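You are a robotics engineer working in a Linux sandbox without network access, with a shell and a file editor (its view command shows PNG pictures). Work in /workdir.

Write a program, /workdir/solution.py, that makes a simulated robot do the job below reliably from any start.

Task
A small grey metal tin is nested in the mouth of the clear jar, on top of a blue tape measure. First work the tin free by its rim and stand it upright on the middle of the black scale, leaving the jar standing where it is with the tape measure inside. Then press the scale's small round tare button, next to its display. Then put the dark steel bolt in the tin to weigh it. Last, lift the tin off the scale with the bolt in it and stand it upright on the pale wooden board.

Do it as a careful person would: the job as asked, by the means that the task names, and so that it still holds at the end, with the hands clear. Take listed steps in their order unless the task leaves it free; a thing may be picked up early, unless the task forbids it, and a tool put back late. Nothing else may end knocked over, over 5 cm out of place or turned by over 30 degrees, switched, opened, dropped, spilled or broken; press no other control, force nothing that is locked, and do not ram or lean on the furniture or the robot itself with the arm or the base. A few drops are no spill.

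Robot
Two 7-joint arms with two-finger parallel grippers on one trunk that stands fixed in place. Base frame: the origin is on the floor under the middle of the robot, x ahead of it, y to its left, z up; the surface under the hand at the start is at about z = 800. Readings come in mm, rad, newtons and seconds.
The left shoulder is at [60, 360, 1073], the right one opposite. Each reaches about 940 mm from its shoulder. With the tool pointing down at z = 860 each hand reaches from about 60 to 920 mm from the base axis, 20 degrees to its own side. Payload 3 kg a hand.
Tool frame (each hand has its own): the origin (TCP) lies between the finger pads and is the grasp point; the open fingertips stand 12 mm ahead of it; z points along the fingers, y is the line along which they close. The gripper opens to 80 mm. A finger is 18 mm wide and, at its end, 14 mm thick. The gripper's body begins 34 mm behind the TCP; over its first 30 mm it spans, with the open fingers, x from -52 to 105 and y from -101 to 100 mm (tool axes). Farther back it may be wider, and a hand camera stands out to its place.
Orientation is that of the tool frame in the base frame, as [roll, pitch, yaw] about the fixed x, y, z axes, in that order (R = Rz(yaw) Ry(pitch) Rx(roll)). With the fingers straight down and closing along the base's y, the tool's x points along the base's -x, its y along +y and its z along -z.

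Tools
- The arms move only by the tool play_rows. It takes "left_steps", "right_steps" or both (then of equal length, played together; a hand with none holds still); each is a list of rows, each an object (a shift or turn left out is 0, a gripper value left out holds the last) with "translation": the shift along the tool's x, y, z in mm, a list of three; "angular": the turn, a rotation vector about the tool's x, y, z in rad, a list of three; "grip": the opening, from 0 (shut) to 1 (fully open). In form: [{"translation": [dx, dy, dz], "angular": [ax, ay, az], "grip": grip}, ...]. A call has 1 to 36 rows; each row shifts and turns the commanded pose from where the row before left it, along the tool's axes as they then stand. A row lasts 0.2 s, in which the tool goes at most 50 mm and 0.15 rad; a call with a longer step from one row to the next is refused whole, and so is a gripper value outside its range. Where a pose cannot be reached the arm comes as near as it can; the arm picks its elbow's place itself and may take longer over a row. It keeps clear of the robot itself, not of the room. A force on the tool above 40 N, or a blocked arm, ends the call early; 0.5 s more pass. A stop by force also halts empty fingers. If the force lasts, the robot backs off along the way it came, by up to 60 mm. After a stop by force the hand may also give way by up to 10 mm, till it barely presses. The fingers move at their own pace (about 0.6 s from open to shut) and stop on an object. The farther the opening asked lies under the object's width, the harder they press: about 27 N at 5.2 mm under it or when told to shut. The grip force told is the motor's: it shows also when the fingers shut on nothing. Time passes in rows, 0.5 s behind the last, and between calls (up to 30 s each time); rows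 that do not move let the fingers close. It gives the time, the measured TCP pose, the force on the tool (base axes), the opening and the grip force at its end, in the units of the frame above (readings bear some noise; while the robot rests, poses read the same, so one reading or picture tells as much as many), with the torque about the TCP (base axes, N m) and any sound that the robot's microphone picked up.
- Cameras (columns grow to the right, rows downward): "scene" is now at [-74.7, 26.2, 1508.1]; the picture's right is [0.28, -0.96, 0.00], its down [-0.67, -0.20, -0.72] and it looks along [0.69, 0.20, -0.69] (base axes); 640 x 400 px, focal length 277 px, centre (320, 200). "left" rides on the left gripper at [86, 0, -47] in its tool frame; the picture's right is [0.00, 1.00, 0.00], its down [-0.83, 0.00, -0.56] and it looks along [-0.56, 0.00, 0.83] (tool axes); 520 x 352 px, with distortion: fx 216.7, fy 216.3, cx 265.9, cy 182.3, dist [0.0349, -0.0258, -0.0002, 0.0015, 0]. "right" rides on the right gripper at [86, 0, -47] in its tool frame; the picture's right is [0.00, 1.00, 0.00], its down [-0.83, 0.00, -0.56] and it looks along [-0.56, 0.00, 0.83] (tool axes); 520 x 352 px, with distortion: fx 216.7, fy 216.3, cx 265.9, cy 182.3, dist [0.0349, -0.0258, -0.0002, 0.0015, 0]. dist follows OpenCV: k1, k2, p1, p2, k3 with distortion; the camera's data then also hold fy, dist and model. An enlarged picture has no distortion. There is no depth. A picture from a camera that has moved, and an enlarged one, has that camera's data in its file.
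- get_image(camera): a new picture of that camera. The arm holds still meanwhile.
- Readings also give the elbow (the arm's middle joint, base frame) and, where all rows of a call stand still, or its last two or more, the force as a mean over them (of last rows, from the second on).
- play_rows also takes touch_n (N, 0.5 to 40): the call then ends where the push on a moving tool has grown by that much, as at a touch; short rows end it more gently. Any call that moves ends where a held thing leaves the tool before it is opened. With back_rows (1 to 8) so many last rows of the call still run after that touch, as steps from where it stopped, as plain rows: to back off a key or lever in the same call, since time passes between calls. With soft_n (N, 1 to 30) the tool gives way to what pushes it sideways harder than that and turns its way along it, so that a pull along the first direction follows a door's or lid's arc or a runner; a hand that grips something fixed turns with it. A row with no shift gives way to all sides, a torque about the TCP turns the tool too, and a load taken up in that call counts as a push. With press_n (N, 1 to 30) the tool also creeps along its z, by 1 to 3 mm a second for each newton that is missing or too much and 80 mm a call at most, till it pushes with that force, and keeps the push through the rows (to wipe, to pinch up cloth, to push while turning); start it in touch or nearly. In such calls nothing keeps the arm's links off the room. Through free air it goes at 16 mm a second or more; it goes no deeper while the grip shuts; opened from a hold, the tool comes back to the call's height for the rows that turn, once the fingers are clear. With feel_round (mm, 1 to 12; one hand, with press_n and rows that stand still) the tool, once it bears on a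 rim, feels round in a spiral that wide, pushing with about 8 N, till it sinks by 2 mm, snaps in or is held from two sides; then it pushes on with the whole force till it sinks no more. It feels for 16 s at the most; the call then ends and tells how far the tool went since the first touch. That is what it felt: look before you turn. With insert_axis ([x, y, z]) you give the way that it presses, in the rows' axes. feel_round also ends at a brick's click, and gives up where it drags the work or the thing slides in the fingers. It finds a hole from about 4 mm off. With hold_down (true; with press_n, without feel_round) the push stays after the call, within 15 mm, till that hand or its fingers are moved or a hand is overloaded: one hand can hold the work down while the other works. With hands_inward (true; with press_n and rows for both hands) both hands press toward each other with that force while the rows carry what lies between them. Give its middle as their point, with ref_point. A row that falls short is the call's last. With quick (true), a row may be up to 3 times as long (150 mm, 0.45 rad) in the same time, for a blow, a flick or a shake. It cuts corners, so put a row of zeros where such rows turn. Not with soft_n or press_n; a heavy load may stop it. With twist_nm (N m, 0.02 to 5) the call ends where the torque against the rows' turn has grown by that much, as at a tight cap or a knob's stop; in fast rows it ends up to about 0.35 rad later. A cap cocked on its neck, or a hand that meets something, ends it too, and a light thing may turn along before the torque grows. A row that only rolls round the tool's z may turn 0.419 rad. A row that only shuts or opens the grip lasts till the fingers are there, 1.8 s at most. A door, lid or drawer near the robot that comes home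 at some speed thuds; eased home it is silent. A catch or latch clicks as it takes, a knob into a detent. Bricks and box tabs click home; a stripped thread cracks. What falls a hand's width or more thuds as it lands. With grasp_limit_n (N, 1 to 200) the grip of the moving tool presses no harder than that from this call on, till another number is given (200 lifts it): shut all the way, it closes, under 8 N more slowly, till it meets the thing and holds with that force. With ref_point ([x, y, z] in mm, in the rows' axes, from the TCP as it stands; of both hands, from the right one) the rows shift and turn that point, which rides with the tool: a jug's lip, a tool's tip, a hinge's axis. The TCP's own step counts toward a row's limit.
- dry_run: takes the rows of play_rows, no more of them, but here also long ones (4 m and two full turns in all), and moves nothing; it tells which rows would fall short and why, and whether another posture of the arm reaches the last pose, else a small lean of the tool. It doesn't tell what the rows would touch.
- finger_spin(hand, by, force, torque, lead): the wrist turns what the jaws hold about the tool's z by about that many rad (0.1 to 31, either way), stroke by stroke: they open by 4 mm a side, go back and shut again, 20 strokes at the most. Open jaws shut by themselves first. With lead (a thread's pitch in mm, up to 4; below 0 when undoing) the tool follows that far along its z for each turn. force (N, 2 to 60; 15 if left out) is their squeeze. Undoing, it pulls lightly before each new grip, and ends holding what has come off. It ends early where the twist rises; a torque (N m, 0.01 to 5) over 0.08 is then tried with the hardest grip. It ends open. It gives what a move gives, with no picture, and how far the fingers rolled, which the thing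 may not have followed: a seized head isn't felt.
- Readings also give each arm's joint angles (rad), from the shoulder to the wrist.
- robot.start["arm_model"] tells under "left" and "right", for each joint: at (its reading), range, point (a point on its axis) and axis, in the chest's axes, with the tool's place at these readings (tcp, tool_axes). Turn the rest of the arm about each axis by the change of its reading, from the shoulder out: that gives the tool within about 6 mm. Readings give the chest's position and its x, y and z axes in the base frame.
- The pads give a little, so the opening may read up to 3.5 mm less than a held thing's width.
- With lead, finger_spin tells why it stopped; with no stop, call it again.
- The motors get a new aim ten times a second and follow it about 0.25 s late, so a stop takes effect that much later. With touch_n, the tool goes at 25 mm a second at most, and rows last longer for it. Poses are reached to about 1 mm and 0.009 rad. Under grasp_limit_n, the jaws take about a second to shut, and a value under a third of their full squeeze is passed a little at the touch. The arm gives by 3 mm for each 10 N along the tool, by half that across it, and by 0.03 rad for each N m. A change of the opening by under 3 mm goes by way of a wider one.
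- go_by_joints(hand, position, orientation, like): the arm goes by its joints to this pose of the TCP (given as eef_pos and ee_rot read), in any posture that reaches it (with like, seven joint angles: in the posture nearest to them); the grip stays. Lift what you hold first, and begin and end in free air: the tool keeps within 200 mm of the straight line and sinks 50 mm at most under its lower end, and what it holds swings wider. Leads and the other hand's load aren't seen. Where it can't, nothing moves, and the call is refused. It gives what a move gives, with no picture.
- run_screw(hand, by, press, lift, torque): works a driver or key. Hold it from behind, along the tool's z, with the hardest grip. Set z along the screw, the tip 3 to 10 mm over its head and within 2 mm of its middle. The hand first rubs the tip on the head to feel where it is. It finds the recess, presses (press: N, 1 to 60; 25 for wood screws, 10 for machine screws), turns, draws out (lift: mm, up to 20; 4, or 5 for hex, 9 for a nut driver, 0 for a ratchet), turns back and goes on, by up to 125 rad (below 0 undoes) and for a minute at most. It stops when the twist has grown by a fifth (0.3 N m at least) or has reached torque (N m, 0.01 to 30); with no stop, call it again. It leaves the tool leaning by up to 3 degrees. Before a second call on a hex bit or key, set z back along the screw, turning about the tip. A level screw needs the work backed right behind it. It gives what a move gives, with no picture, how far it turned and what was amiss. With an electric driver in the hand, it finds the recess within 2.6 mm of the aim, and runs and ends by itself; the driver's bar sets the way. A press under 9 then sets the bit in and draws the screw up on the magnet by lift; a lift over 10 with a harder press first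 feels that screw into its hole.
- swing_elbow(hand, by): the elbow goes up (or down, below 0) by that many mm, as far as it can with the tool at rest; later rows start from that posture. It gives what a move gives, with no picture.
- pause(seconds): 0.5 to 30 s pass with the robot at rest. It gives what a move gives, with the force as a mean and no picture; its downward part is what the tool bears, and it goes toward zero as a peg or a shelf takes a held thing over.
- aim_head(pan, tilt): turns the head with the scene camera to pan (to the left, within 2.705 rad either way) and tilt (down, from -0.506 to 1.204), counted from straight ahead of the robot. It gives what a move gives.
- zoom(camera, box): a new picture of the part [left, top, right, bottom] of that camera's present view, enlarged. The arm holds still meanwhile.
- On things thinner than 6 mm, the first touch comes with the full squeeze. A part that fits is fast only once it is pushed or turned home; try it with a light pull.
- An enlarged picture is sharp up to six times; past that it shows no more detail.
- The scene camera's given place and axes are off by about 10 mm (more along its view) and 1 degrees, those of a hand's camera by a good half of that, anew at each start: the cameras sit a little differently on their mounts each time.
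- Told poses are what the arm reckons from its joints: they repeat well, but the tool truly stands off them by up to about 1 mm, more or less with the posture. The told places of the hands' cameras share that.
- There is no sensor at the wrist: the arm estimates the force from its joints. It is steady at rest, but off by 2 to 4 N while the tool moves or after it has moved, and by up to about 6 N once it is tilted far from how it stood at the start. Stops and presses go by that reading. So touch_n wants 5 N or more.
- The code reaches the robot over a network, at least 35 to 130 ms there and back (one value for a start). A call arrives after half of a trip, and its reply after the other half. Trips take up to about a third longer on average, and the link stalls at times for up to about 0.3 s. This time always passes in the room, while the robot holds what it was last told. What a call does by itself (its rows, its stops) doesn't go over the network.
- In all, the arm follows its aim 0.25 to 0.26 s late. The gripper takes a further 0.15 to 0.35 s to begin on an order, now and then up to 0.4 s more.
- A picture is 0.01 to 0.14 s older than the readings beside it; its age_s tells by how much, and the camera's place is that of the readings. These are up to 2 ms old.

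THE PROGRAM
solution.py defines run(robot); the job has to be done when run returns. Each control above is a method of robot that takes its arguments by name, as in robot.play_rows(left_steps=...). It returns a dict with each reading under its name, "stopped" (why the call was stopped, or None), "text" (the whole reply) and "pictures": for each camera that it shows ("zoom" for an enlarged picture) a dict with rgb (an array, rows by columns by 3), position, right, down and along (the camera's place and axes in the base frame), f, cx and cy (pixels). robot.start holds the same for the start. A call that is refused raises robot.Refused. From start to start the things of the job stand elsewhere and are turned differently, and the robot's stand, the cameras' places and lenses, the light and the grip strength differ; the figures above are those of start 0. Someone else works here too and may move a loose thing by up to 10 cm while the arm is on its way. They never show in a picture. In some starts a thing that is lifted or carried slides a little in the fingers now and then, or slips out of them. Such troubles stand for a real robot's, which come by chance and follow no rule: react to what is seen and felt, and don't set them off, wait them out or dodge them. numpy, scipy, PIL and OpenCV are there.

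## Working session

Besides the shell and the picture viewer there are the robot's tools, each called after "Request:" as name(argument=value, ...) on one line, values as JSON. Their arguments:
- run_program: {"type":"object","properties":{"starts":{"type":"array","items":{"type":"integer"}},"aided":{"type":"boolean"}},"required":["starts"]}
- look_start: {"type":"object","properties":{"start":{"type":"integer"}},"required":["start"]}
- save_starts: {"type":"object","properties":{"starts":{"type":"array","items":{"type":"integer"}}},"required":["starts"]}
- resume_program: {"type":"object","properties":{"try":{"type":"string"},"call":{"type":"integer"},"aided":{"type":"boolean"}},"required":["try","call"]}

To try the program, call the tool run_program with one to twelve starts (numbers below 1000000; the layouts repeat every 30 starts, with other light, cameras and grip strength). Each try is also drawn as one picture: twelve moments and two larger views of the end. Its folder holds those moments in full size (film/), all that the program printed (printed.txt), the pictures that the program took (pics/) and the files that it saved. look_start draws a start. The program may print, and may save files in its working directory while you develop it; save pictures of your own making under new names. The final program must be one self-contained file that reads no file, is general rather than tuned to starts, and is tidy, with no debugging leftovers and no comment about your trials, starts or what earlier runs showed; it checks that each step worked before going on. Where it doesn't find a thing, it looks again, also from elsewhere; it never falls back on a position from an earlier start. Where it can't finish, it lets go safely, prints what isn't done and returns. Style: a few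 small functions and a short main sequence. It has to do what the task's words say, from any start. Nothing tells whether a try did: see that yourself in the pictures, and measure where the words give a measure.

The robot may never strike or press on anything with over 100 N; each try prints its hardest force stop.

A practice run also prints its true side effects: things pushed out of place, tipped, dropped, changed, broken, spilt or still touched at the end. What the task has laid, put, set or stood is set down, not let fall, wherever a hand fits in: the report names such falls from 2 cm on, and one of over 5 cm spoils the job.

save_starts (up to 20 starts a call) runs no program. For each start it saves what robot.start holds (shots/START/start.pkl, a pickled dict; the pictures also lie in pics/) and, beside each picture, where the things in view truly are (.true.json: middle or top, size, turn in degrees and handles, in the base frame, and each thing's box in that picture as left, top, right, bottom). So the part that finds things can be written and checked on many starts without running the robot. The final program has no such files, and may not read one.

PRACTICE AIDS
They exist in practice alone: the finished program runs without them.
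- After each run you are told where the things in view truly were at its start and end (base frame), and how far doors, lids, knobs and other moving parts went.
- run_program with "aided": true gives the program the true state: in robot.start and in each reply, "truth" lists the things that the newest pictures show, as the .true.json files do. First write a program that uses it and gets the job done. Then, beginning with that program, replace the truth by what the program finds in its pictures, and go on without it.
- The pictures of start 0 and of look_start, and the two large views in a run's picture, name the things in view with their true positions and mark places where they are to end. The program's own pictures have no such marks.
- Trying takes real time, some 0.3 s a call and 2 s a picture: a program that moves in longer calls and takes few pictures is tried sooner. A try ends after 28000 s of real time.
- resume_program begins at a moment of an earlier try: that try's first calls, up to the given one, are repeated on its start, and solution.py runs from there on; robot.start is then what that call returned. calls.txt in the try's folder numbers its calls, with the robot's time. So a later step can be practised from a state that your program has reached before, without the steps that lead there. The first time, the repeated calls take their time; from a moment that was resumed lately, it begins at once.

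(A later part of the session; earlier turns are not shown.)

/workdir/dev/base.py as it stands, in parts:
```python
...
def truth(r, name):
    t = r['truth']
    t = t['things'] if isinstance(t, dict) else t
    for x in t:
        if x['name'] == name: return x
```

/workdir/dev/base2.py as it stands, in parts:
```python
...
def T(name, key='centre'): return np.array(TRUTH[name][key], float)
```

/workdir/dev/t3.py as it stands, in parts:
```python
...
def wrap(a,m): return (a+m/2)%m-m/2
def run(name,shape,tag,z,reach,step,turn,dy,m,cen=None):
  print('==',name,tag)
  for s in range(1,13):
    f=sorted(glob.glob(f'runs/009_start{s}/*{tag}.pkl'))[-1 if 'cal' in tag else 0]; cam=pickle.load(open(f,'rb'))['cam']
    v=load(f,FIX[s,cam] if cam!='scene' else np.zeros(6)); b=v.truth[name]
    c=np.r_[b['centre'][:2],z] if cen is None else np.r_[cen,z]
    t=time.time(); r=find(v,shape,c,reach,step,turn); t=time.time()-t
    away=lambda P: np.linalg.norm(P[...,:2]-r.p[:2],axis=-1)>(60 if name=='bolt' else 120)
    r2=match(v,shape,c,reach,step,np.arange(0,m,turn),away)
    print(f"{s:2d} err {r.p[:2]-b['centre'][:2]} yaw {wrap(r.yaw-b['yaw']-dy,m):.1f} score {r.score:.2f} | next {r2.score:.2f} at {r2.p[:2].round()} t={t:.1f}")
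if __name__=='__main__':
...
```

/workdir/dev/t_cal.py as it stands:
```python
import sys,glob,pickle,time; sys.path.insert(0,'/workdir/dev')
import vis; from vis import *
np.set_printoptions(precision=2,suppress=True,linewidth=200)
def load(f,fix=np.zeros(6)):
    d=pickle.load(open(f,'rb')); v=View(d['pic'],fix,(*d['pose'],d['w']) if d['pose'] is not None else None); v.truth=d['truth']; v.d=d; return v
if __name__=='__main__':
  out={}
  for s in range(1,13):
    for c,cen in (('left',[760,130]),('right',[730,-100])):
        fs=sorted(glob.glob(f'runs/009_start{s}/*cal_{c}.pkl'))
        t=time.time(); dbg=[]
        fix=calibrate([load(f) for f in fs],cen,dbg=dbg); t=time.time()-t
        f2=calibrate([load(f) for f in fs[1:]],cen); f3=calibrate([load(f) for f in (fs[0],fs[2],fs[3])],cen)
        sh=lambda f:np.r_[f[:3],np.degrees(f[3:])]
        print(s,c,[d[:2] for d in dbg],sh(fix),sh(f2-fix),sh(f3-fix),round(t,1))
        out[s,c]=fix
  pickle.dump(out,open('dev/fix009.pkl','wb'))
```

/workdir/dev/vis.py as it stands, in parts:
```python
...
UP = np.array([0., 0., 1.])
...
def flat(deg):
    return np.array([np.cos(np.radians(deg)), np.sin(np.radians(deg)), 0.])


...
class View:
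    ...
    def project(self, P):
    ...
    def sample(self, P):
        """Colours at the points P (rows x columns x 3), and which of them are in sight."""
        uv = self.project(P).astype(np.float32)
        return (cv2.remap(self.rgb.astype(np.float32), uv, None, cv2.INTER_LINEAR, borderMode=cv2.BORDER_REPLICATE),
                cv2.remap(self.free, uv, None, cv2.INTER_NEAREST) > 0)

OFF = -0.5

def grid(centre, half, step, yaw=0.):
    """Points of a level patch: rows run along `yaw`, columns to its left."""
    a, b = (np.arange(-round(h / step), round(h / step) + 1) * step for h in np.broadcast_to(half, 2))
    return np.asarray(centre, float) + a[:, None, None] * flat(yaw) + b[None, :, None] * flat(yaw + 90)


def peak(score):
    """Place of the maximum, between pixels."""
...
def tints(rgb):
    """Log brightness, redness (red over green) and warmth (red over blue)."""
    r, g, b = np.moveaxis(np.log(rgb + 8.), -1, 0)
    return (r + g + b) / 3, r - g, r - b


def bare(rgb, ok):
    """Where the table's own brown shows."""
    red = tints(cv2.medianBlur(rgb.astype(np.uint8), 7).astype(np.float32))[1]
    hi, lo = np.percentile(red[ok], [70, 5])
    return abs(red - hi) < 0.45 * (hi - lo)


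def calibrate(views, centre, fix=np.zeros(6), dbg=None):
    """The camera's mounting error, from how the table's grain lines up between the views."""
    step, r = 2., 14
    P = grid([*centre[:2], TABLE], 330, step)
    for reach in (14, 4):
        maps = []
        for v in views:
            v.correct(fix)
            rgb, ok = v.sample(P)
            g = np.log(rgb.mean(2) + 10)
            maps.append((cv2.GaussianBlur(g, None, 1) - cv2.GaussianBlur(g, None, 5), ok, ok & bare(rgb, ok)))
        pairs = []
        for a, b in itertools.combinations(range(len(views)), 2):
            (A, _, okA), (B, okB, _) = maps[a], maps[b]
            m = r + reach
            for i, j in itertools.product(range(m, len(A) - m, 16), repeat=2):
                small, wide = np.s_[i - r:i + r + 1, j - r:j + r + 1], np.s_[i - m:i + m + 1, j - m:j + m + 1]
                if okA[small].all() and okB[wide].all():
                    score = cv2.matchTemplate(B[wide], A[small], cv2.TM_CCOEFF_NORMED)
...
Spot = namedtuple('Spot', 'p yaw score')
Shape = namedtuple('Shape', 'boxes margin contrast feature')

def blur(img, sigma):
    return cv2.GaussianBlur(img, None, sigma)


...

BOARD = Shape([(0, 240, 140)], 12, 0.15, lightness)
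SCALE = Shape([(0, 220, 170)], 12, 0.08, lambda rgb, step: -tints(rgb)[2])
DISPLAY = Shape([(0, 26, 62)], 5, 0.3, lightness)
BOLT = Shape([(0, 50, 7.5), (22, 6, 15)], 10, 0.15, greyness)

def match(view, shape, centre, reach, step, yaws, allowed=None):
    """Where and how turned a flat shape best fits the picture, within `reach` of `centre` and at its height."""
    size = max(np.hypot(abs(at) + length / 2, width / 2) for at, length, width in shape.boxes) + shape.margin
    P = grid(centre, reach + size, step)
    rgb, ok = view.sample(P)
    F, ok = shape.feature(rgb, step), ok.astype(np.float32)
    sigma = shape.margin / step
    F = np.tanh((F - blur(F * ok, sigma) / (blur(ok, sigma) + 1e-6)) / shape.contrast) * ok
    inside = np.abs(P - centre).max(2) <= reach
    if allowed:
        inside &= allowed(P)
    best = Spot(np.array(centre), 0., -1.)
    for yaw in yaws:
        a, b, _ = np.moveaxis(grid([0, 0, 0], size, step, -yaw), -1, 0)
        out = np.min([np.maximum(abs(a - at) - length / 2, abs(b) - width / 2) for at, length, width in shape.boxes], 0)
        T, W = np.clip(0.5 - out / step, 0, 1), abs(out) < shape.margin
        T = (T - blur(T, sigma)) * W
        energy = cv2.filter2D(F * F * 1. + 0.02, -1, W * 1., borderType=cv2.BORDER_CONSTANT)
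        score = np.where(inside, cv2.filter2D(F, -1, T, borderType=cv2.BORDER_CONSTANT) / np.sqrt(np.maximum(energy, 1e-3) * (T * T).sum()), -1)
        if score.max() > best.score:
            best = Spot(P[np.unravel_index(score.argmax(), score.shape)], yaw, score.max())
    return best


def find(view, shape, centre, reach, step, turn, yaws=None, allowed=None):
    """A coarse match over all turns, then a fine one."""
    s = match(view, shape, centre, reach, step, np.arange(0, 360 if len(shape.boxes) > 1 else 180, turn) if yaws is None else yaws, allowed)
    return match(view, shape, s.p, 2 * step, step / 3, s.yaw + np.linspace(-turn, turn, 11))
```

```bash
cd /workdir; python3 - <<'E'
s=open('dev/vis.py').read()
s=s.replace("""BOARD = Shape([(0, 240, 140)], 12, 0.15, lightness)
SCALE = Shape([(0, 220, 170)], 12, 0.08, lambda rgb, step: -tints(rgb)[2])""","""def paleness(rgb, step):
    light, red, warm = tints(rgb)
    return 0.25 * light + warm - 2 * red


BOARD = Shape([(0, 240, 140)], 25, 0.12, paleness)
SCALE = Shape([(0, 220, 170)], 25, 0.12, lambda rgb, step: -tints(rgb)[2])""")
open('dev/vis.py','w').write(s)
s=open('dev/t3.py').read()
s=s.replace("b=v.truth[name]","b=v.truth.get(name) or load(f'runs/009_start{s}/05_survey_left.pkl').truth[name]")
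s=s.replace("""    print(f"{s:2d} err {r.p[:2]-b['centre'][:2]} yaw {wrap(r.yaw-b['yaw']-dy,m):.1f} score {r.score:.2f} | next {r2.score:.2f} at {r2.p[:2].round()} t={t:.1f}")""",
"""    e=r.p[:2]-b['centre'][:2]; print(f"[{s}: {e[0]:.0f},{e[1]:.0f} {wrap(r.yaw-b['yaw']-dy,m):.0f}d {r.score:.2f}|{r2.score:.2f}]",end=' ')
  print(f't={t:.1f}')""")
open('dev/t3.py','w').write(s)
E
python3 dev/t3.py
```

```text
== cage base board scenez
[1: -23,-9 -1d 0.60|0.38] [2: 19,3 1d 0.80|0.45] [3: 23,-14 1d 0.76|0.36] [4: -14,8 0d 0.62|0.41] [5: -7,15 -1d 0.71|0.44] [6: 12,-6 1d 0.57|0.44] [7: -4,8 -1d 0.69|0.38] [8: -2,-8 0d 0.71|0.42] [9: 6,27 -1d 0.73|0.38] [10: -8,-2 -1d 0.74|0.45] [11: 0,-1 -1d 0.78|0.37] [12: -16,7 1d 0.70|0.42] t=0.7
== cage base board board
[1: -2,1 0d 0.78|0.27] [2: -2,1 1d 0.90|0.35] [3: 0,-3 -0d 0.84|0.33] [4: 3,0 0d 0.79|0.31] [5: 0,0 0d 0.80|0.41] [6: 0,-1 0d 0.83|0.36] [7: 1,2 1d 0.87|0.41] [8: -1,-2 -0d 0.87|0.38] [9: -2,-2 0d 0.82|0.30] [10: 0,1 -0d 0.84|0.34] [11: -1,-2 0d 0.82|0.32] [12: 1,-2 1d 0.83|0.38] t=0.8
== kitchen scale scenez
[1: -19,-17 -1d 0.82|0.39] [2: 12,7 1d 0.87|0.38] [3: 17,-12 1d 0.87|0.42] [4: -17,4 1d 0.87|0.39] [5: -1,11 -1d 0.89|0.42] [6: 1,3 1d 0.81|0.37] [7: 0,1 -1d 0.87|0.41] [8: -10,-6 1d 0.87|0.40] [9: 10,27 1d 0.84|0.42] [10: -3,-3 -1d 0.88|0.42] [11: 3,5 -1d 0.85|0.37] [12: -17,-3 -1d 0.81|0.39] t=0.8
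== kitchen scale scaleA
[1: -2,0 0d 0.76|0.36] [2: -1,0 0d 0.77|0.35] [3: -2,-1 1d 0.76|0.35] [4: -1,-1 0d 0.75|0.34] [5: -1,-1 0d 0.77|0.34] [6: -3,-2 0d 0.76|0.34] [7: 0,-1 0d 0.76|0.35] [8: -2,-1 0d 0.71|0.33] [9: -2,-1 0d 0.77|0.34] [10: -1,1 0d 0.76|0.34] [11: -2,0 0d 0.76|0.37] [12: -1,-1 0d 0.74|0.33] t=0.9
== bolt scenez
[1: -20,-13 -6d 0.72|0.61] [2: 21,10 1d 0.70|0.65] [3: 28,-11 7d 0.67|0.62] [4: -13,9 -3d 0.72|0.66] [5: 5,11 -0d 0.71|0.70] [6: -21,-205 44d 0.68|0.66] [7: -288,174 134d 0.61|0.66] [8: -20,202 -148d 0.66|0.66] [9: 17,29 -6d 0.73|0.67] [10: 4,-2 -6d 0.72|0.68] [11: 32,-194 27d 0.65|0.61] [12: -15,-2 0d 0.74|0.70] t=0.5
== bolt survey_left
[1: -0,1 -1d 0.82|0.60] [2: 1,1 1d 0.80|0.61] [3: 0,-0 -0d 0.74|0.63] [4: 1,0 2d 0.76|0.64] [5: 1,-1 -0d 0.82|0.61] [6: 1,0 1d 0.82|0.62] [7: 3,2 2d 0.76|0.64] [8: 1,-1 1d 0.76|0.59] [9: 0,-1 -1d 0.85|0.59] [10: 0,0 -1d 0.79|0.62] [11: -1,-2 0d 0.80|0.62] [12: 1,-2 0d 0.78|0.64] t=0.4
== bolt boltB
[1: -1,-1 0d 0.83|0.49] [2: -2,1 1d 0.78|0.31] [3: -4,2 0d 0.77|0.25] [4: -1,-1 1d 0.83|0.56] [5: -2,-0 0d 0.81|0.34] [6: -2,2 0d 0.81|0.41] [7: 0,-1 0d 0.75|0.46] [8: -0,2 0d 0.80|0.30] [9: -2,1 0d 0.81|0.55] [10: -0,2 1d 0.75|0.38] [11: -2,-2 0d 0.82|0.43] [12: -1,-1 0d 0.79|0.41] t=0.2
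```

```bash
cd /workdir; python3 - <<'E'
s=open('dev/vis.py').read()
s=s.replace("sigma = shape.margin / step\n","sigma = SIG * shape.margin / step\n")
s=s.replace("T = (T - blur(T, sigma)) * W","T = (T - T[W].mean()) * W")
s=s.replace("OFF = -0.5","OFF = -0.5\nSIG = 3")
open('dev/vis.py','w').write(s)
E
python3 dev/t3.py; cat > dev/t2.py <<'E'
from t_cal import *
for off in (0,-.5):
  vis.OFF=off; E=[]
  for s in range(1,13):
    for a,b,c in (('04_cal_left','05_survey_left',[760,130,800]),('08_cal_right','09_survey_right',[730,-100,800])):
        A,B=load(f'runs/009_start{s}/{a}.pkl'),load(f'runs/009_start{s}/{b}.pkl')
        yaw=np.degrees(np.arctan2(A.R[1,1],A.R[0,1]))
        g=[blur(np.log(v.sample(grid(c,h,.5,yaw))[0].mean(2)+8),2) for v,h in ((A,100),(B,95))]
        g=[x-blur(x,10) for x in g]
        E.append((peak(cv2.matchTemplate(g[0],g[1],cv2.TM_CCOEFF_NORMED))-10)*.5)
  print(off,np.mean(E,0),np.std(E,0))
E
python3 dev/t2.py
```

```text
== cage base board scenez
[1: -25,-9 2d 0.66|0.41] [2: 19,3 1d 0.85|0.50] [3: 23,-13 1d 0.83|0.44] [4: -18,8 -2d 0.67|0.42] [5: -19,15 -1d 0.76|0.48] [6: 9,-4 2d 0.68|0.49] [7: -5,9 -1d 0.73|0.46] [8: -3,-8 -0d 0.78|0.50] [9: 8,27 -1d 0.85|0.44] [10: -9,1 -0d 0.80|0.52] [11: 0,0 -1d 0.85|0.41] [12: -16,7 1d 0.79|0.46] t=0.7
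== cage base board board
[1: -2,1 0d 0.80|0.29] [2: -1,0 1d 0.92|0.33] [3: 0,-2 -0d 0.88|0.35] [4: 3,0 0d 0.82|0.37] [5: 0,0 0d 0.83|0.38] [6: 0,-1 0d 0.86|0.36] [7: 1,2 1d 0.91|0.40] [8: -1,-3 -0d 0.88|0.33] [9: -2,-2 0d 0.86|0.31] [10: 0,1 -0d 0.89|0.34] [11: 0,-2 0d 0.87|0.34] [12: 1,-2 1d 0.86|0.36] t=0.6
== kitchen scale scenez
[1: -19,-17 -1d 0.92|0.46] [2: 12,7 1d 0.91|0.46] [3: 17,-12 1d 0.92|0.41] [4: -17,4 0d 0.94|0.47] [5: -1,11 -1d 0.94|0.48] [6: 1,3 1d 0.88|0.51] [7: 1,1 0d 0.93|0.49] [8: -10,-6 1d 0.93|0.44] [9: 10,27 1d 0.90|0.48] [10: -3,-3 -1d 0.92|0.49] [11: 3,5 -1d 0.91|0.45] [12: -17,-3 -1d 0.91|0.45] t=0.7
== kitchen scale scaleA
[1: -1,0 0d 0.82|0.37] [2: 0,0 0d 0.81|0.37] [3: -2,-1 1d 0.82|0.38] [4: -1,-1 0d 0.80|0.35] [5: 0,-1 0d 0.84|0.38] [6: -2,-2 0d 0.83|0.36] [7: 0,-1 0d 0.84|0.38] [8: -1,0 -1d 0.76|0.37] [9: -2,-1 0d 0.82|0.36] [10: -1,1 0d 0.82|0.36] [11: -2,0 0d 0.82|0.39] [12: -1,-1 0d 0.79|0.35] t=0.8
== bolt scenez
[1: -20,-14 -6d 0.73|0.58] [2: 21,10 1d 0.68|0.64] [3: -277,-238 -118d 0.56|0.61] [4: -13,9 -3d 0.71|0.64] [5: -298,259 -178d 0.65|0.68] [6: 16,4 -2d 0.66|0.64] [7: 68,75 136d 0.68|0.66] [8: -0,-5 6d 0.64|0.64] [9: 17,28 -6d 0.67|0.65] [10: -261,265 85d 0.62|0.64] [11: 9,4 5d 0.62|0.59] [12: -15,-2 0d 0.72|0.70] t=0.5
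== bolt survey_left
[1: -0,0 1d 0.77|0.62] [2: 1,1 1d 0.77|0.60] [3: 0,-0 2d 0.68|0.68] [4: 1,0 2d 0.73|0.65] [5: 2,-1 -0d 0.73|0.62] [6: 1,0 1d 0.80|0.63] [7: 3,2 2d 0.71|0.64] [8: 1,-1 1d 0.73|0.60] [9: 0,-1 -1d 0.82|0.56] [10: 0,0 -1d 0.67|0.60] [11: -1,-2 3d 0.71|0.59] [12: 1,-2 0d 0.72|0.62] t=0.5
== bolt boltB
[1: -1,-1 0d 0.79|0.48] [2: -2,1 1d 0.77|0.42] [3: -4,2 0d 0.70|0.38] [4: -1,-1 1d 0.82|0.57] [5: -2,-0 0d 0.73|0.37] [6: -2,0 0d 0.76|0.45] [7: 0,-1 0d 0.71|0.47] [8: -0,2 0d 0.77|0.34] [9: -2,1 0d 0.79|0.49] [10: 0,1 -179d 0.61|0.38] [11: -2,-2 0d 0.78|0.42] [12: -1,-1 0d 0.80|0.34] t=0.3
0 [-0.47 -0.52] [0.35 0.43]
-0.5 [-0.12 -0.19] [0.34 0.43]
```

```bash
cd /workdir; python3 - <<'E'
s=open('dev/vis.py').read()
s=s.replace("sigma = SIG * shape.margin / step\n","sigma = shape.sigma / step\n")
s=s.replace("'boxes margin contrast feature'","'boxes margin sigma contrast feature'")
s=s.replace("140)], 25, 0.12","140)], 25, 75, 0.12").replace("170)], 25, 0.12","170)], 25, 75, 0.12").replace("62)], 5, 0.3","62)], 5, 15, 0.3").replace("15)], 10, 0.15","15)], 10, 10, 0.15")
open('dev/vis.py','w').write(s)
E
cat > dev/t4.py <<'E'
from t3 import *
def g2(rgb,step):
    light,red,warm=tints(rgb); return -warm-0.25*np.maximum(light-cv2.medianBlur((light*40).astype(np.uint8),int(12/step)*2+1)/40,0).astype(np.float32)
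def g3(rgb,step):
    light,red,warm=tints(rgb); return -warm-0.1*light
for name,sh in (('s10',BOLT),('s6',BOLT._replace(sigma=6)),('s10 c.3',BOLT._replace(contrast=.3)),('s10 m14',BOLT._replace(margin=14)),('g2',BOLT._replace(feature=g2)),('g3',BOLT._replace(feature=g3))):
  print('#####',name)
  run('bolt',sh,'survey_left',805,300,2,12,90,360,[750,100])
  run('bolt',sh,'boltB',805,110,1.5,10,90,360)
E
python3 dev/t4.py | grep -v ==
```

```text
##### s10
[1: -0,1 -1d 0.83|0.61] [2: 1,1 1d 0.83|0.62] [3: 0,-0 2d 0.75|0.65] [4: 1,0 2d 0.79|0.64] [5: 2,-1 -0d 0.82|0.61] [6: 1,-0 1d 0.83|0.63] [7: 3,2 2d 0.76|0.63] [8: 1,-1 1d 0.76|0.61] [9: 0,-1 -1d 0.85|0.62] [10: 0,0 -1d 0.77|0.62] [11: -1,-2 3d 0.82|0.61] [12: 1,-2 0d 0.78|0.61] t=0.4
[1: -1,-1 0d 0.83|0.50] [2: -2,1 1d 0.80|0.32] [3: -4,2 0d 0.78|0.28] [4: -1,-1 1d 0.84|0.56] [5: -2,-0 0d 0.80|0.34] [6: -2,2 0d 0.82|0.40] [7: 0,-1 0d 0.75|0.45] [8: -0,2 0d 0.80|0.31] [9: -2,1 0d 0.81|0.56] [10: -0,2 1d 0.73|0.36] [11: -2,-2 0d 0.83|0.42] [12: -1,-1 0d 0.80|0.42] t=0.3
##### s6
[1: -0,0 -1d 0.81|0.57] [2: 1,1 1d 0.80|0.59] [3: 0,-0 -0d 0.72|0.58] [4: 1,0 -0d 0.76|0.58] [5: 1,-1 -0d 0.80|0.56] [6: 1,-0 1d 0.80|0.59] [7: 3,2 2d 0.72|0.56] [8: 1,-1 1d 0.72|0.56] [9: 0,-2 -1d 0.82|0.55] [10: 0,0 -1d 0.74|0.57] [11: 0,-1 3d 0.79|0.59] [12: 1,-2 0d 0.74|0.58] t=0.5
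[1: -1,-1 0d 0.80|0.49] [2: -2,1 1d 0.74|0.25] [3: -4,2 0d 0.73|0.22] [4: -1,-1 1d 0.82|0.47] [5: -2,-0 0d 0.76|0.33] [6: -2,2 0d 0.77|0.33] [7: 0,-1 0d 0.71|0.39] [8: -1,2 0d 0.74|0.26] [9: -2,1 0d 0.75|0.55] [10: -0,2 1d 0.69|0.39] [11: -2,-2 0d 0.79|0.35] [12: -1,-1 0d 0.74|0.38] t=0.3
##### s10 c.3
[1: -0,0 -1d 0.78|0.60] [2: 1,1 1d 0.76|0.59] [3: 0,-0 2d 0.70|0.62] [4: 1,0 -0d 0.73|0.59] [5: 1,-1 -0d 0.78|0.58] [6: 1,0 1d 0.78|0.62] [7: 3,2 2d 0.71|0.54] [8: 1,-1 1d 0.72|0.56] [9: 0,-1 -1d 0.80|0.57] [10: 0,0 -1d 0.72|0.58] [11: -1,-2 0d 0.77|0.60] [12: 1,-2 0d 0.72|0.61] t=0.5
[1: -1,-1 0d 0.80|0.48] [2: -2,1 1d 0.73|0.27] [3: -4,2 0d 0.70|0.18] [4: -1,-1 1d 0.80|0.45] [5: -2,-0 0d 0.74|0.31] [6: -2,0 0d 0.76|0.34] [7: 0,-1 0d 0.70|0.36] [8: -0,2 0d 0.73|0.23] [9: -2,1 0d 0.76|0.53] [10: -0,2 1d 0.67|0.29] [11: -2,-2 0d 0.79|0.32] [12: -1,-1 0d 0.74|0.33] t=0.2
##### s10 m14
[1: -0,0 -1d 0.79|0.59] [2: 1,1 1d 0.80|0.56] [3: 0,-0 -0d 0.72|0.60] [4: 1,0 2d 0.78|0.59] [5: 1,-1 -0d 0.79|0.55] [6: 1,0 1d 0.78|0.60] [7: 3,2 2d 0.73|0.59] [8: 1,-1 1d 0.72|0.54] [9: 0,-2 -1d 0.83|0.54] [10: 0,0 -1d 0.75|0.58] [11: -1,-2 3d 0.79|0.56] [12: 1,-2 0d 0.71|0.56] t=0.5
[1: -1,-1 0d 0.78|0.49] [2: -2,1 1d 0.77|0.29] [3: -4,2 0d 0.73|0.22] [4: -1,-1 1d 0.82|0.52] [5: -2,-0 0d 0.77|0.31] [6: -2,2 0d 0.78|0.37] [7: 0,-1 0d 0.72|0.42] [8: -0,2 0d 0.75|0.28] [9: -2,1 0d 0.77|0.49] [10: -0,2 1d 0.68|0.34] [11: -2,-2 0d 0.80|0.40] [12: -1,-1 0d 0.73|0.35] t=0.2
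##### g2
[1: -0,1 -1d 0.83|0.61] [2: 2,1 1d 0.83|0.60] [3: 0,-0 2d 0.76|0.62] [4: 1,0 2d 0.79|0.61] [5: 2,-1 -0d 0.82|0.59] [6: 1,0 1d 0.83|0.61] [7: 3,2 2d 0.76|0.59] [8: 1,-1 1d 0.78|0.59] [9: 0,-1 -1d 0.85|0.58] [10: 0,0 -1d 0.79|0.62] [11: -1,-2 0d 0.82|0.60] [12: 1,-2 0d 0.77|0.61] t=0.4
[1: -1,-1 0d 0.84|0.51] [2: -2,1 1d 0.82|0.28] [3: -4,2 0d 0.76|0.28] [4: -1,-1 1d 0.86|0.51] [5: -2,-0 0d 0.81|0.35] [6: -2,2 0d 0.80|0.39] [7: 0,-1 0d 0.76|0.43] [8: -1,2 0d 0.79|0.28] [9: -2,1 0d 0.80|0.55] [10: -0,2 1d 0.69|0.35] [11: -2,-2 0d 0.84|0.36] [12: -1,-0 0d 0.80|0.35] t=0.2
##### g3
[1: -0,0 -1d 0.82|0.62] [2: 1,0 1d 0.77|0.61] [3: 0,-0 2d 0.73|0.67] [4: 1,-1 -0d 0.77|0.64] [5: 1,-1 -0d 0.81|0.62] [6: 1,-0 1d 0.83|0.63] [7: 3,1 2d 0.76|0.64] [8: 1,-2 1d 0.72|0.60] [9: 0,-2 -1d 0.86|0.60] [10: 0,0 -1d 0.76|0.61] [11: 0,-2 3d 0.81|0.62] [12: 1,-2 0d 0.76|0.64] t=0.4
[1: -0,-0 0d 0.79|0.48] [2: -2,0 1d 0.76|0.36] [3: -4,2 0d 0.77|0.25] [4: -0,-1 1d 0.76|0.56] [5: -2,-0 0d 0.78|0.36] [6: -2,0 2d 0.80|0.43] [7: 0,-1 0d 0.71|0.47] [8: -1,2 0d 0.76|0.37] [9: -1,1 0d 0.78|0.57] [10: 0,2 1d 0.72|0.40] [11: -2,-2 0d 0.77|0.43] [12: -1,-1 0d 0.76|0.42] t=0.2
```

```bash
cd /workdir; python3 - <<'E'
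s=open('dev/vis.py').read()
s=s.replace("""        uv = self.project(P).astype(np.float32)
        return (cv2.remap(self.rgb.astype(np.float32), uv,""","""        uv = self.project(P).astype(np.float32)
        spacing = np.median(np.linalg.norm(np.diff(uv, axis=1), axis=2))
        return (cv2.remap(blur(self.rgb.astype(np.float32), np.clip(0.4 * spacing, 0.3, 4)), uv,""")
s+='''

# ---------------------------------------------------------------- rim
RIM = 36.3
Rim = namedtuple('Rim', 'p axis score')


def spot_rim(views, centre, reach, heights, step=2.):
    """The level circle of the rim's size that the views agree on best."""
    a, b, _ = np.moveaxis(grid([0, 0, 0], RIM + 4, step), -1, 0)
    ring = np.exp(-((np.hypot(a, b) - RIM) / 2) ** 2)
    ring = ring / ring.sum() * np.exp(2j * np.arctan2(b, a))
    best = Rim(np.array(centre), UP, -1.)
    for z in heights:
        P, score = grid([*centre[:2], z], reach + RIM, step), 0
        for v in views:
            rgb, ok = v.sample(P)
            ga, gb = np.gradient(tints(rgb)[0])
            edge = (ga + 1j * gb) ** 2 / (ga ** 2 + gb ** 2 + 0.04 ** 2) * ok
            score += sum(cv2.filter2D(part(edge).astype(float), -1, part(ring), borderType=cv2.BORDER_CONSTANT) for part in (np.real, np.imag)) / len(views)
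        if score.max() > best.score:
            best = Rim(P[np.unravel_index(score.argmax(), score.shape)], UP, score.max())
    return best


def fit_rim(views, start, dbg=None):
    """The rim's centre and axis from its thin bright edge; the score is the share of it that was seen."""
    turn = np.linspace(0, 2 * np.pi, 120, endpoint=False)
    spokes = np.c_[np.cos(turn), np.sin(turn), 0 * turn]
    x = np.r_[start.p, 0, 0]
    frame = lambda x: Rot.from_rotvec([x[3], x[4], 0]).as_matrix()
    for window in (6, 3, 1.5):
        radii, eyes, marks = RIM + np.arange(-window - 1.25, window + 1.3, 0.25), [], []
        for v in views:
            P = x[:3] + (spokes @ frame(x).T)[:, None] * radii[:, None]
            rgb, ok = v.sample(P)
            light = cv2.blur(tints(rgb)[0], (3, 1))
            ridge = light[:, 5:-5] - 0.75 * np.maximum(light[:, :-10], light[:, 10:]) - 0.25 * np.minimum(light[:, :-10], light[:, 10:])
            good = ok.all(1) & (ridge.max(1) > 0.04)
            marks += list(P[good, ridge.argmax(1)[good] + 5])
            eyes += [v.p] * good.sum()
        if len(marks) < 20:
            return Rim(start.p, UP, 0.)
        eyes, marks = np.array(eyes), np.array(marks)

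        def misses(x):
            e, d = (eyes - x[:3]) @ frame(x), (marks - eyes) @ frame(x)
            return np.r_[np.linalg.norm(e - d * e[:, 2:] / d[:, 2:], axis=1) - RIM, x[3:] * 3]

        for scale in (window / 4, 0.3):
            x = least_squares(misses, x, loss='cauchy', f_scale=scale, x_scale=[1, 1, 1, .03, .03]).x
    return Rim(x[:3], frame(x)[:, 2], (abs(misses(x)[:-2]) < 0.5).sum() / len(turn) / len(views))
'''
s=s.replace("def calibrate(views, centre, fix=np.zeros(6), dbg=None):","def calibrate(views, centre, fix=np.zeros(6), dbg=None, raised=()):")
s=s.replace("""    for reach in (14, 4):
""","""    level = np.ones(P.shape[:2], bool)
    for spot, (length, width) in raised:
        level &= (abs((P - spot.p) @ flat(spot.yaw)) > length / 2 + 25) | (abs((P - spot.p) @ flat(spot.yaw + 90)) > width / 2 + 25)
    for reach in (14, 4):
""")
s=s.replace("ok & bare(rgb, ok)))","ok & level & bare(rgb, ok)))")
open('dev/vis.py','w').write(s)
E
cat > dev/t5.py <<'E'
from t_cal import *
FIX={}
for s in range(1,13):
    H=load(f'runs/009_start{s}/01_scenez.pkl')
    raised=[(find(H,sh,[700,0,z],450,4,4),sh.boxes[0][1:]) for sh,z in ((BOARD,815),(SCALE,818))]
    for c,cen in (('left',[760,130]),('right',[730,-100])):
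        fs=sorted(glob.glob(f'runs/009_start{s}/*cal_{c}.pkl')); dbg=[]
        FIX[s,c]=fix=calibrate([load(f) for f in fs],cen,dbg=dbg,raised=raised)
        print(s,c,dbg[-1][0],dbg[-1][1],np.r_[fix[:3],np.degrees(fix[3:])])
pickle.dump(FIX,open('dev/fix009.pkl','wb'))
E
python3 dev/t5.py
cat > dev/t6.py <<'E'
from t3 import *
def L(s,tag,c='right'): return [load(f,FIX[s,c]) for f in sorted(glob.glob(f'runs/009_start{s}/*{tag}.pkl'))]
def top(v):
    t=v.truth['small tin']; return np.array(t['centre'])+[0,0,35]+(np.array([0,4.3,0]) if t['tilt']>4 else 0)
if __name__=='__main__':
 for s in range(1,13):
    vs=L(s,'cal_right')[1:]; t=time.time()
    r=spot_rim(vs,[730,-100,0],350,np.arange(870,980,6)); t=time.time()-t
    r1=spot_rim(L(s,'survey_right'),[730,-100,0],350,np.arange(870,980,6))
    A=L(s,'a_tinA')+L(s,'a_tinB'); T=top(A[0])
    r2=spot_rim(A[:1],r.p,110,np.arange(870,980,4))
    f=fit_rim(A,r2); f1=fit_rim(A[:1],r2); fc=fit_rim(L(s,'a_tinC'),f)
    print(s,'multi',r.p-T,round(r.score,2),round(t,1),'survey',r1.p-T,round(r1.score,2),'A',r2.p-T,round(r2.score,2),'\n    fit',f.p-T,f.axis,round(f.score,2),'1v',f1.p-T,f1.axis,round(f1.score,2),'C',fc.p-T,fc.axis,round(fc.score,2))
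    A=L(s,'b_tinA')+L(s,'b_tinB'); T=top(A[0])
    r2=spot_rim(A[:1],T,110,np.arange(870,980,4)); f=fit_rim(A,r2); f1=fit_rim(A[:1],r2); fc=fit_rim(L(s,'b_tinC'),f)
    print('  b A',r2.p-T,round(r2.score,2),'fit',f.p-T,f.axis,round(f.score,2),'1v',f1.p-T,f1.axis,round(f1.score,2),'C',fc.p-T,fc.axis,round(fc.score,2))
E
python3 dev/t6.py
```

```text
1 left 310 0.92 [-2.92  5.19 -9.09  0.32 -0.27 -0.09]
1 right 246 0.86 [-0.35  9.72 -4.69  0.33  0.32  0.24]
2 left 241 0.99 [ 1.39  0.02 -6.48  0.21 -0.21  0.09]
2 right 140 0.96 [-3.73 -1.87  3.83 -0.79 -0.29 -0.18]
3 left 244 0.69 [ 2.67  3.16 -3.46 -0.23 -0.12 -1.18]
3 right 110 0.93 [-2.76 -6.96  1.05  0.14 -0.17 -0.06]
4 left 329 0.97 [  8.72   4.35 -14.06   0.58   0.21   0.25]
4 right 256 0.97 [ 1.13  2.83 -6.08  0.11  0.09 -0.15]
5 left 438 0.96 [-4.95 -1.65  3.24  0.27 -0.34 -0.17]
5 right 275 0.95 [ 1.66 -0.39 -1.32  0.38  0.11 -0.46]
6 left 292 0.95 [-2.19 -1.34  8.78  0.19 -0.1   0.03]
6 right 177 0.94 [ 7.61  4.07 -4.06  0.46  0.02  0.26]
7 left 337 0.93 [ 5.47 -5.01 -0.98 -0.18  0.31 -0.38]
7 right 221 0.94 [-4.63  0.59  5.65 -0.17  0.51 -0.69]
8 left 365 0.89 [ 2.85  3.81 12.49 -0.27 -0.19  0.45]
8 right 265 0.94 [ 1.63 -1.16  0.9  -0.5  -0.16  0.11]
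9 left 257 0.96 [-2.02 -2.32 -3.71  0.2   0.13 -0.35]
9 right 130 0.98 [ 2.54  7.12 -8.93 -0.15 -0.03  0.62]
10 left 379 0.97 [-3.15 -2.21 -6.61  0.12  0.38 -0.51]
10 right 200 0.96 [-6.43  1.   -3.81 -0.16  0.46 -0.66]
11 left 319 0.94 [ -0.89   0.67 -11.8   -0.28  -0.02  -0.69]
11 right 157 0.94 [-2.45 -0.63 -2.7  -0.1   1.02 -0.57]
12 left 360 0.96 [ -1.19   4.13 -15.32   0.1   -0.18   0.02]
12 right 214 0.93 [-1.45 -2.15  3.98  0.1  -0.35 -0.05]
1 multi [ 1.   1.7 -5. ] 0.55 1.5 survey [-1.   1.7 -5. ] 0.71 A [-1.   1.7 -7. ] 0.78 
    fit [-1.05  1.79 -0.14] [-0.    0.11  0.99] 0.84 1v [-1.2   1.74  0.16] [-0.02  0.12  0.99] 0.98 C [-0.95  2.32  1.01] [0.01 0.15 0.99] 0.62
  b A [ 0.  0. -2.] 0.74 fit [-0.58  1.39  0.72] [0.01 0.01 1.  ] 1.0 1v [-0.62  1.16  1.18] [ 0.02 -0.    1.  ] 1.0 C [-0.37  1.34  1.93] [-0.02 -0.01  1.  ] 0.66
2 multi [-1.   1.7 -5. ] 0.61 1.5 survey [-3.  -0.3 -5. ] 0.75 A [-1.  -0.3 -3. ] 0.77 
    fit [-2.26  1.65 -0.06] [-0.04  0.14  0.99] 0.93 1v [-1.58  0.05 -0.8 ] [ 0.05 -0.11  0.99] 1.0 C [-2.16  1.36 -1.13] [-0.01  0.14  0.99] 0.62
  b A [-2. -2. -2.] 0.73 fit [-2.05  0.36  0.46] [ 0. -0.  1.] 0.96 1v [-1.78  1.09  0.04] [0.03 0.09 1.  ] 0.98 C [-2.21  0.01 -0.37] [0.01 0.   1.  ] 0.63
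3 multi [ 1.  -2.3  1. ] 0.64 1.4 survey [ 3.  -2.3 -5. ] 0.67 A [-1.  -0.3 -3. ] 0.77 
    fit [-0.12 -0.02  3.56] [-0.03  0.11  0.99] 0.6 1v [ 0.42 -1.4   5.85] [ 0.11 -0.12  0.99] 1.0 C [ 0.71 -1.43  5.36] [-0.02  0.14  0.99] 0.67
  b A [ 2. -2.  2.] 0.72 fit [-0.05 -0.91  2.63] [0.02 0.01 1.  ] 0.7 1v [ 0.78 -1.53  5.17] [0.05 0.02 1.  ] 1.0 C [ 0.72 -1.12  3.97] [-0.01  0.    1.  ] 0.69
4 multi [ 1.  -0.3  1. ] 0.64 1.4 survey [ 1.  -0.3  1. ] 0.68 A [ 3.  -0.3 -3. ] 0.79 
    fit [1.63 0.87 1.2 ] [-0.05  0.11  0.99] 0.86 1v [ 1.95 -1.07  1.34] [ 0.   -0.16  0.99] 0.93 C [2.18 0.94 1.78] [-0.01  0.12  0.99] 0.62
  b A [ 4.  0. -2.] 0.71 fit [2.4  0.81 1.9 ] [0.   0.01 1.  ] 0.99 1v [2.66 0.57 2.33] [ 0.06 -0.02  1.  ] 1.0 C [2.75 1.14 3.08] [-0.03 -0.    1.  ] 0.67
5 multi [-3.  -0.3  1. ] 0.61 1.4 survey [ 1.  -0.3 -5. ] 0.71 A [-1.  -0.3 -7. ] 0.8 
    fit [-1.31  1.03  0.56] [-0.03  0.11  0.99] 0.85 1v [-0.8  -0.93  0.56] [ 0.05 -0.15  0.99] 0.92 C [-1.14  0.46  1.13] [-0.01  0.11  0.99] 0.62
  b A [ 0. -2.  2.] 0.78 fit [-0.8   0.32  0.35] [ 0.02 -0.    1.  ] 0.69 1v [-0.56 -0.06  1.62] [0.03 0.01 1.  ] 0.99 C [-0.59  0.42  2.3 ] [-0.02  0.    1.  ] 0.7
6 multi [ 3.  -0.3 -5. ] 0.55 1.4 survey [  3.   -0.3 -11. ] 0.72 A [-1.  -0.3 -3. ] 0.79 
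    fit [-1.42  0.78  1.48] [-0.05  0.09  1.  ] 0.78 1v [-1.32  0.88  2.31] [-0.03  0.12  0.99] 0.92 C [ 0.23 -1.3   3.55] [-0.03  0.13  0.99] 0.64
  b A [ 0. -2.  2.] 0.74 fit [-1.46 -0.36  2.82] [-0.06  0.03  1.  ] 0.7 1v [-1.45 -0.44  3.15] [-0.03 -0.01  1.  ] 1.0 C [-0.42 -1.64  2.41] [-0.02 -0.    1.  ] 0.67
7 multi [1.  1.7 1. ] 0.63 1.4 survey [ -5.   -4.3 -53. ] 0.54 A [1.  1.7 1. ] 0.79 
    fit [-0.43  2.71  1.06] [-0.01  0.1   0.99] 0.88 1v [-0.25  0.88  1.46] [ 0.02 -0.13  0.99] 0.98 C [-0.71  2.33  2.46] [-0.01  0.14  0.99] 0.61
  b A [0. 0. 2.] 0.8 fit [-0.45  2.6   1.8 ] [-0.  0.  1.] 0.85 1v [-0.32  2.55  3.03] [0.06 0.01 1.  ] 1.0 C [-0.83  1.63  1.94] [-0.01 -0.    1.  ] 0.71
8 multi [ 1.  -2.3 -5. ] 0.58 1.4 survey [  1.   -2.3 -11. ] 0.76 A [-1.  -2.3 -7. ] 0.79 
    fit [-1.75 -1.18  0.38] [-0.03  0.16  0.99] 0.8 1v [-1.18 -3.   -0.22] [ 0.06 -0.15  0.99] 0.94 C [-1.51 -1.41  0.68] [-0.02  0.12  0.99] 0.68
  b A [ 2. -4. -2.] 0.73 fit [-0.11 -2.83  0.86] [0.03 0.   1.  ] 0.82 1v [-0.01 -2.66  1.06] [0.03 0.05 1.  ] 0.95 C [-0.29 -2.24  1.29] [-0.01  0.    1.  ] 0.65
9 multi [ 0.  -2.3 -5. ] 0.63 1.5 survey [-4.  -2.3  1. ] 0.69 A [-2.  -2.3 -3. ] 0.78 
    fit [-3.01 -1.02 -0.08] [-0.    0.12  0.99] 0.9 1v [-3.16 -2.73 -0.38] [-0.02 -0.16  0.99] 0.91 C [-2.16 -1.77  2.03] [-0.    0.15  0.99] 0.59
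  b A [ 0. -4. -2.] 0.75 fit [-1.5  -2.15  0.15] [0.01 0.03 1.  ] 0.95 1v [-1.86 -2.3   0.71] [-0.01  0.02  1.  ] 0.99 C [-0.77 -1.88  1.98] [-0.02 -0.    1.  ] 0.68
10 multi [-1.  -0.3  1. ] 0.64 1.4 survey [ 1.  -0.3 -5. ] 0.72 A [-1.   1.7 -7. ] 0.79 
    fit [-1.06  1.21  0.97] [-0.04  0.1   0.99] 0.87 1v [-0.58 -0.21  1.26] [ 0.03 -0.09  1.  ] 1.0 C [-0.97  2.19  1.74] [0.01 0.15 0.99] 0.63
  b A [0. 0. 6.] 0.76 fit [0.09 1.13 1.37] [0.02 0.01 1.  ] 0.77 1v [0.21 0.68 2.98] [ 0.05 -0.    1.  ] 1.0 C [0.02 1.54 2.98] [-0.01  0.    1.  ] 0.66
11 multi [ 1.  -4.3 -5. ] 0.64 1.4 survey [-1.  -2.3 -5. ] 0.75 A [-1.  -2.3 -7. ] 0.79 
    fit [-1.01 -1.52  1.35] [0.   0.13 0.99] 0.9 1v [-0.71 -3.23  1.25] [ 0.05 -0.13  0.99] 1.0 C [-1.08 -1.95  2.08] [0.01 0.15 0.99] 0.62
  b A [ 0. -4. -2.] 0.79 fit [-0.61 -1.93  1.27] [-0.02  0.03  1.  ] 0.87 1v [-0.46 -1.83  1.94] [0.03 0.05 1.  ] 0.96 C [-0.08 -2.43  1.6 ] [ 0.01 -0.    1.  ] 0.72
12 multi [ 3.  -2.3 -5. ] 0.61 1.4 survey [ 1.  -2.3 -5. ] 0.76 A [  1.   -0.3 -11. ] 0.76 
    fit [ 0.71 -1.28 -0.99] [-0.01  0.12  0.99] 0.83 1v [ 1.07 -3.21  0.08] [ 0.05 -0.11  0.99] 1.0 C [ 0.99 -1.98  0.26] [-0.01  0.15  0.99] 0.59
  b A [ 2. -4. -2.] 0.73 fit [ 1.69 -1.62  0.97] [-0.    0.01  1.  ] 0.97 1v [ 1.32 -1.64  1.42] [-0.04  0.01  1.  ] 1.0 C [ 1.88 -1.73  1.08] [0.01 0.   1.  ] 0.68
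```

```bash
cd /workdir; cat > dev/t2.py <<'E'
from t3 import *
rows=[]
for s in range(1,13):
  r=[]
  for tag in ('scenez','a_set','scaleA','scaleB','scaleC'):
    f=sorted(glob.glob(f'runs/009_start{s}/*{tag}.pkl'))[0]; cam=pickle.load(open(f,'rb'))['cam']
    v=load(f,FIX[s,cam] if cam!='scene' else np.zeros(6)); b=load(f'runs/009_start{s}/16_scaleA.pkl').truth['kitchen scale']['centre']
    rgb,ok=v.sample(grid([b[0]-86,b[1]-15,818.5],(18,62),.4,0))
    im=np.clip(rgb,0,255).astype(np.uint8)[::-1,::-1,::-1].copy()
    for y in (15,-40): cv2.drawMarker(im,(int((62-y)/.4),45),(0,0,255),0,8)
    r.append(im)
  rows.append(np.hstack(r))
cv2.imwrite('viz/m.png',np.vstack(rows))
E
python3 dev/t2.py
```

```text
(no output)
```

View /workdir/viz/m.png

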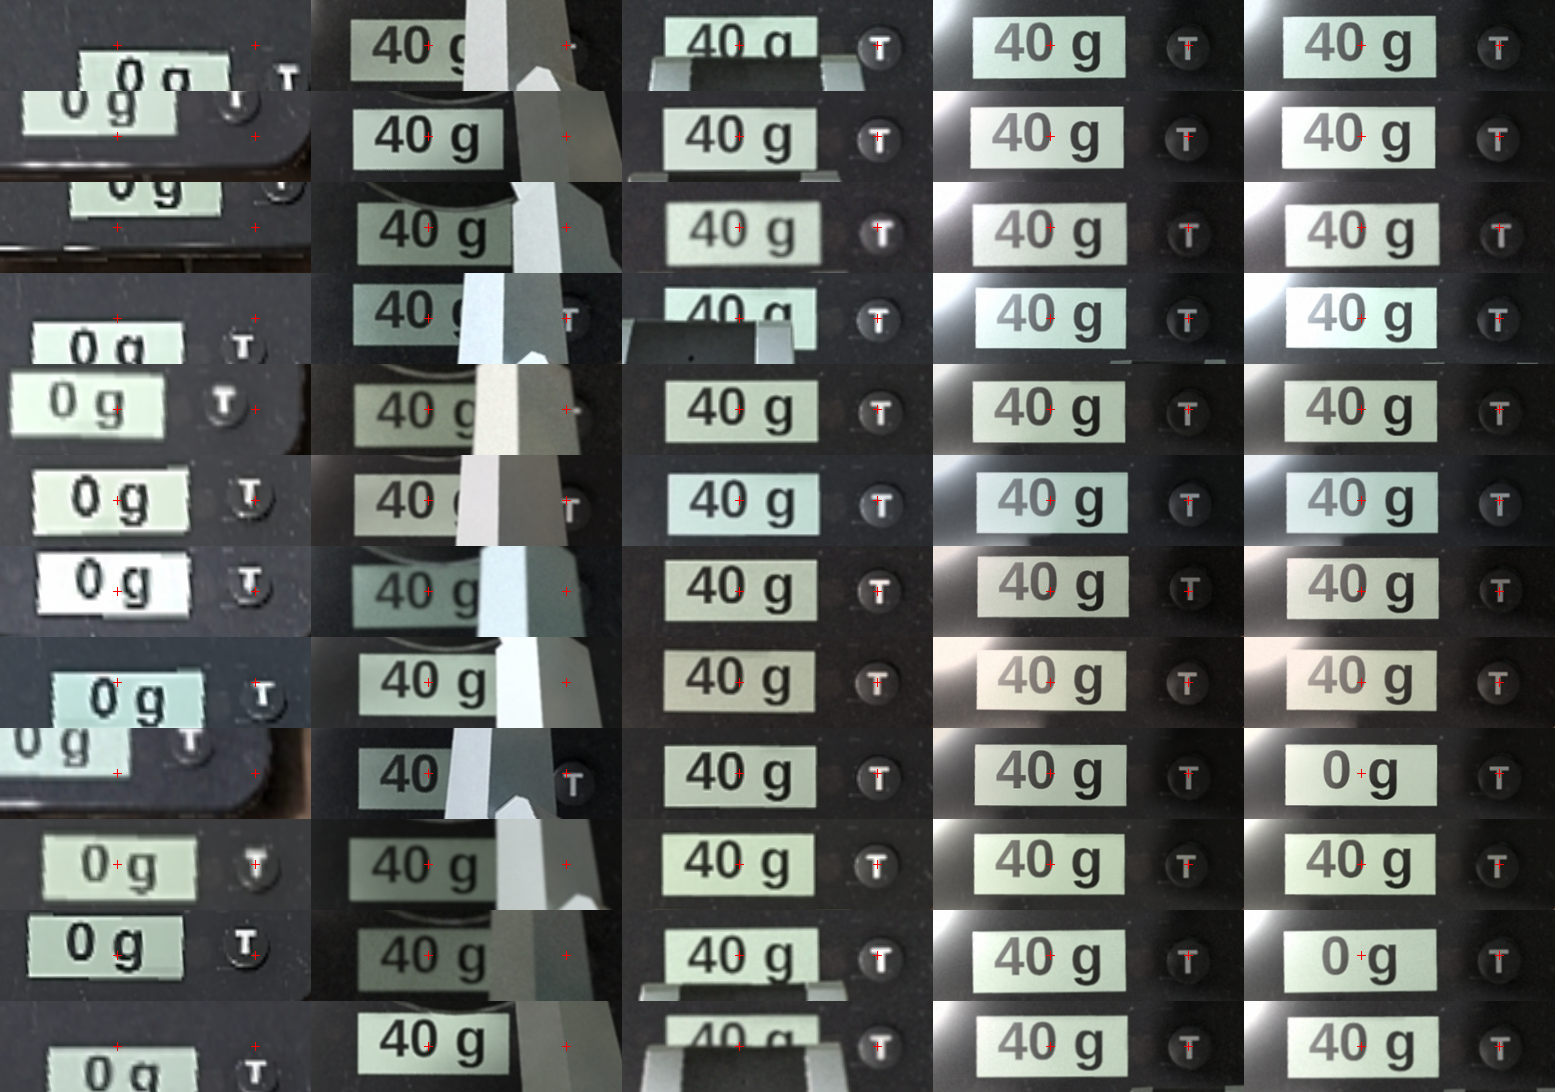

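```bash
cd /workdir; sed -i "s/('scenez','a_set','scaleA','scaleB','scaleC')/('scaleC','boltA','boltG','b_tinA','end')/" dev/t2.py; sed -i "s/f=sorted(glob.glob(f'runs\/009_start{s}\/\*{tag}.pkl'))\[0\]/f=(sorted(glob.glob(f'runs\/009_start{s}\/*{tag}.pkl')) or glob.glob(f'runs\/009_start{s}\/*end.pkl'))[0]/" dev/t2.py; python3 dev/t2.py; for s in 1 2 9 11; do grep -B4 -A1 "as much as was asked" runs/009_start$s/printed.txt | grep "left pos=\[5\|left pos=\[6" | cut -c1-200 | head -6; echo; done
```

```text
t=60.9 left pos=[604.1, 209.6, 1021.6] F=[-1.6, -0.1, 1.3] w=0.0 gf=19.5 q=[-0.33, -0.04, 0.55, 2.45, -0.61, 0.18, -2.35] stop= []
t=62.5 left pos=[566.0, 154.5, 894.1] F=[-0.7, 1.9, 0.2] w=0.0 gf=19.4 q=[-0.25, 0.27, 0.56, 2.37, -1.19, 0.28, -1.76] stop= []
t=63.4 left pos=[566.5, 155.4, 842.2] F=[0.2, -0.4, 0.6] w=0.0 gf=19.7 q=[-0.18, 0.41, 0.46, 2.3, -1.45, 0.26, -1.53] stop= []
t=65.8 left pos=[566.4, 155.2, 834.0] F=[-0.8, -0.4, 3.2] w=0.0 gf=19.3 q=[-0.16, 0.44, 0.44, 2.29, -1.52, 0.26, -1.48] stop=stopped in row 9 (left hand): the force on the tool changed by as much as w

t=61.3 left pos=[556.8, 210.2, 1021.3] F=[0.0, 1.1, 2.6] w=0.0 gf=29.2 q=[-0.27, -0.19, 0.54, 2.61, -0.46, 0.14, -2.42] stop= []
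t=62.9 left pos=[516.5, 155.4, 894.9] F=[-0.9, -0.1, 1.5] w=0.0 gf=29.2 q=[-0.46, 0.18, 0.78, 2.5, -1.29, 0.26, -1.62] stop= []
t=64.0 left pos=[516.1, 155.0, 842.0] F=[0.3, 2.5, 0.6] w=0.0 gf=28.5 q=[-0.38, 0.37, 0.69, 2.43, -1.62, 0.32, -1.37] stop= []
t=66.4 left pos=[515.9, 155.1, 833.6] F=[-0.6, 0.8, 2.9] w=0.0 gf=29.0 q=[-0.36, 0.4, 0.67, 2.42, -1.66, 0.33, -1.33] stop=stopped in row 9 (left hand): the force on the tool changed by as much as was

t=65.4 left pos=[606.2, 159.2, 1021.0] F=[-0.3, 1.0, 1.5] w=0.0 gf=15.5 q=[-0.29, 0.02, 0.6, 2.37, -0.76, 0.26, -2.13] stop= []
t=67.1 left pos=[565.9, 106.3, 894.1] F=[-0.5, 2.3, 1.7] w=0.0 gf=15.2 q=[-0.18, 0.32, 0.59, 2.3, -1.18, 0.36, -1.71] stop= []
t=68.2 left pos=[565.3, 104.6, 843.4] F=[-0.5, 1.7, 1.3] w=0.0 gf=15.5 q=[-0.09, 0.45, 0.49, 2.24, -1.41, 0.35, -1.51] stop= []
t=70.7 left pos=[565.7, 105.0, 833.8] F=[0.3, 1.6, 2.2] w=0.0 gf=15.8 q=[-0.08, 0.48, 0.48, 2.23, -1.43, 0.34, -1.49] stop=stopped in row 9 (left hand): the force on the tool changed by as much as was

t=64.5 left pos=[556.8, 109.9, 1021.7] F=[-0.6, 1.5, 3.3] w=0.0 gf=26.1 q=[-0.21, -0.07, 0.65, 2.44, -0.74, 0.3, -2.02] stop= []
t=66.5 left pos=[515.8, 56.0, 894.6] F=[-0.5, 1.2, 2.0] w=0.0 gf=25.2 q=[-0.13, 0.29, 0.68, 2.35, -1.19, 0.42, -1.56] stop= []
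t=67.8 left pos=[515.8, 54.2, 842.7] F=[-1.1, 1.1, 2.3] w=0.0 gf=25.8 q=[-0.05, 0.44, 0.59, 2.29, -1.42, 0.42, -1.37] stop= []
t=70.3 left pos=[516.1, 54.5, 833.7] F=[-0.8, 0.7, 4.2] w=0.0 gf=25.8 q=[-0.04, 0.46, 0.57, 2.28, -1.45, 0.42, -1.35] stop=stopped in row 9 (left hand): the force on the tool changed by as much as was
```

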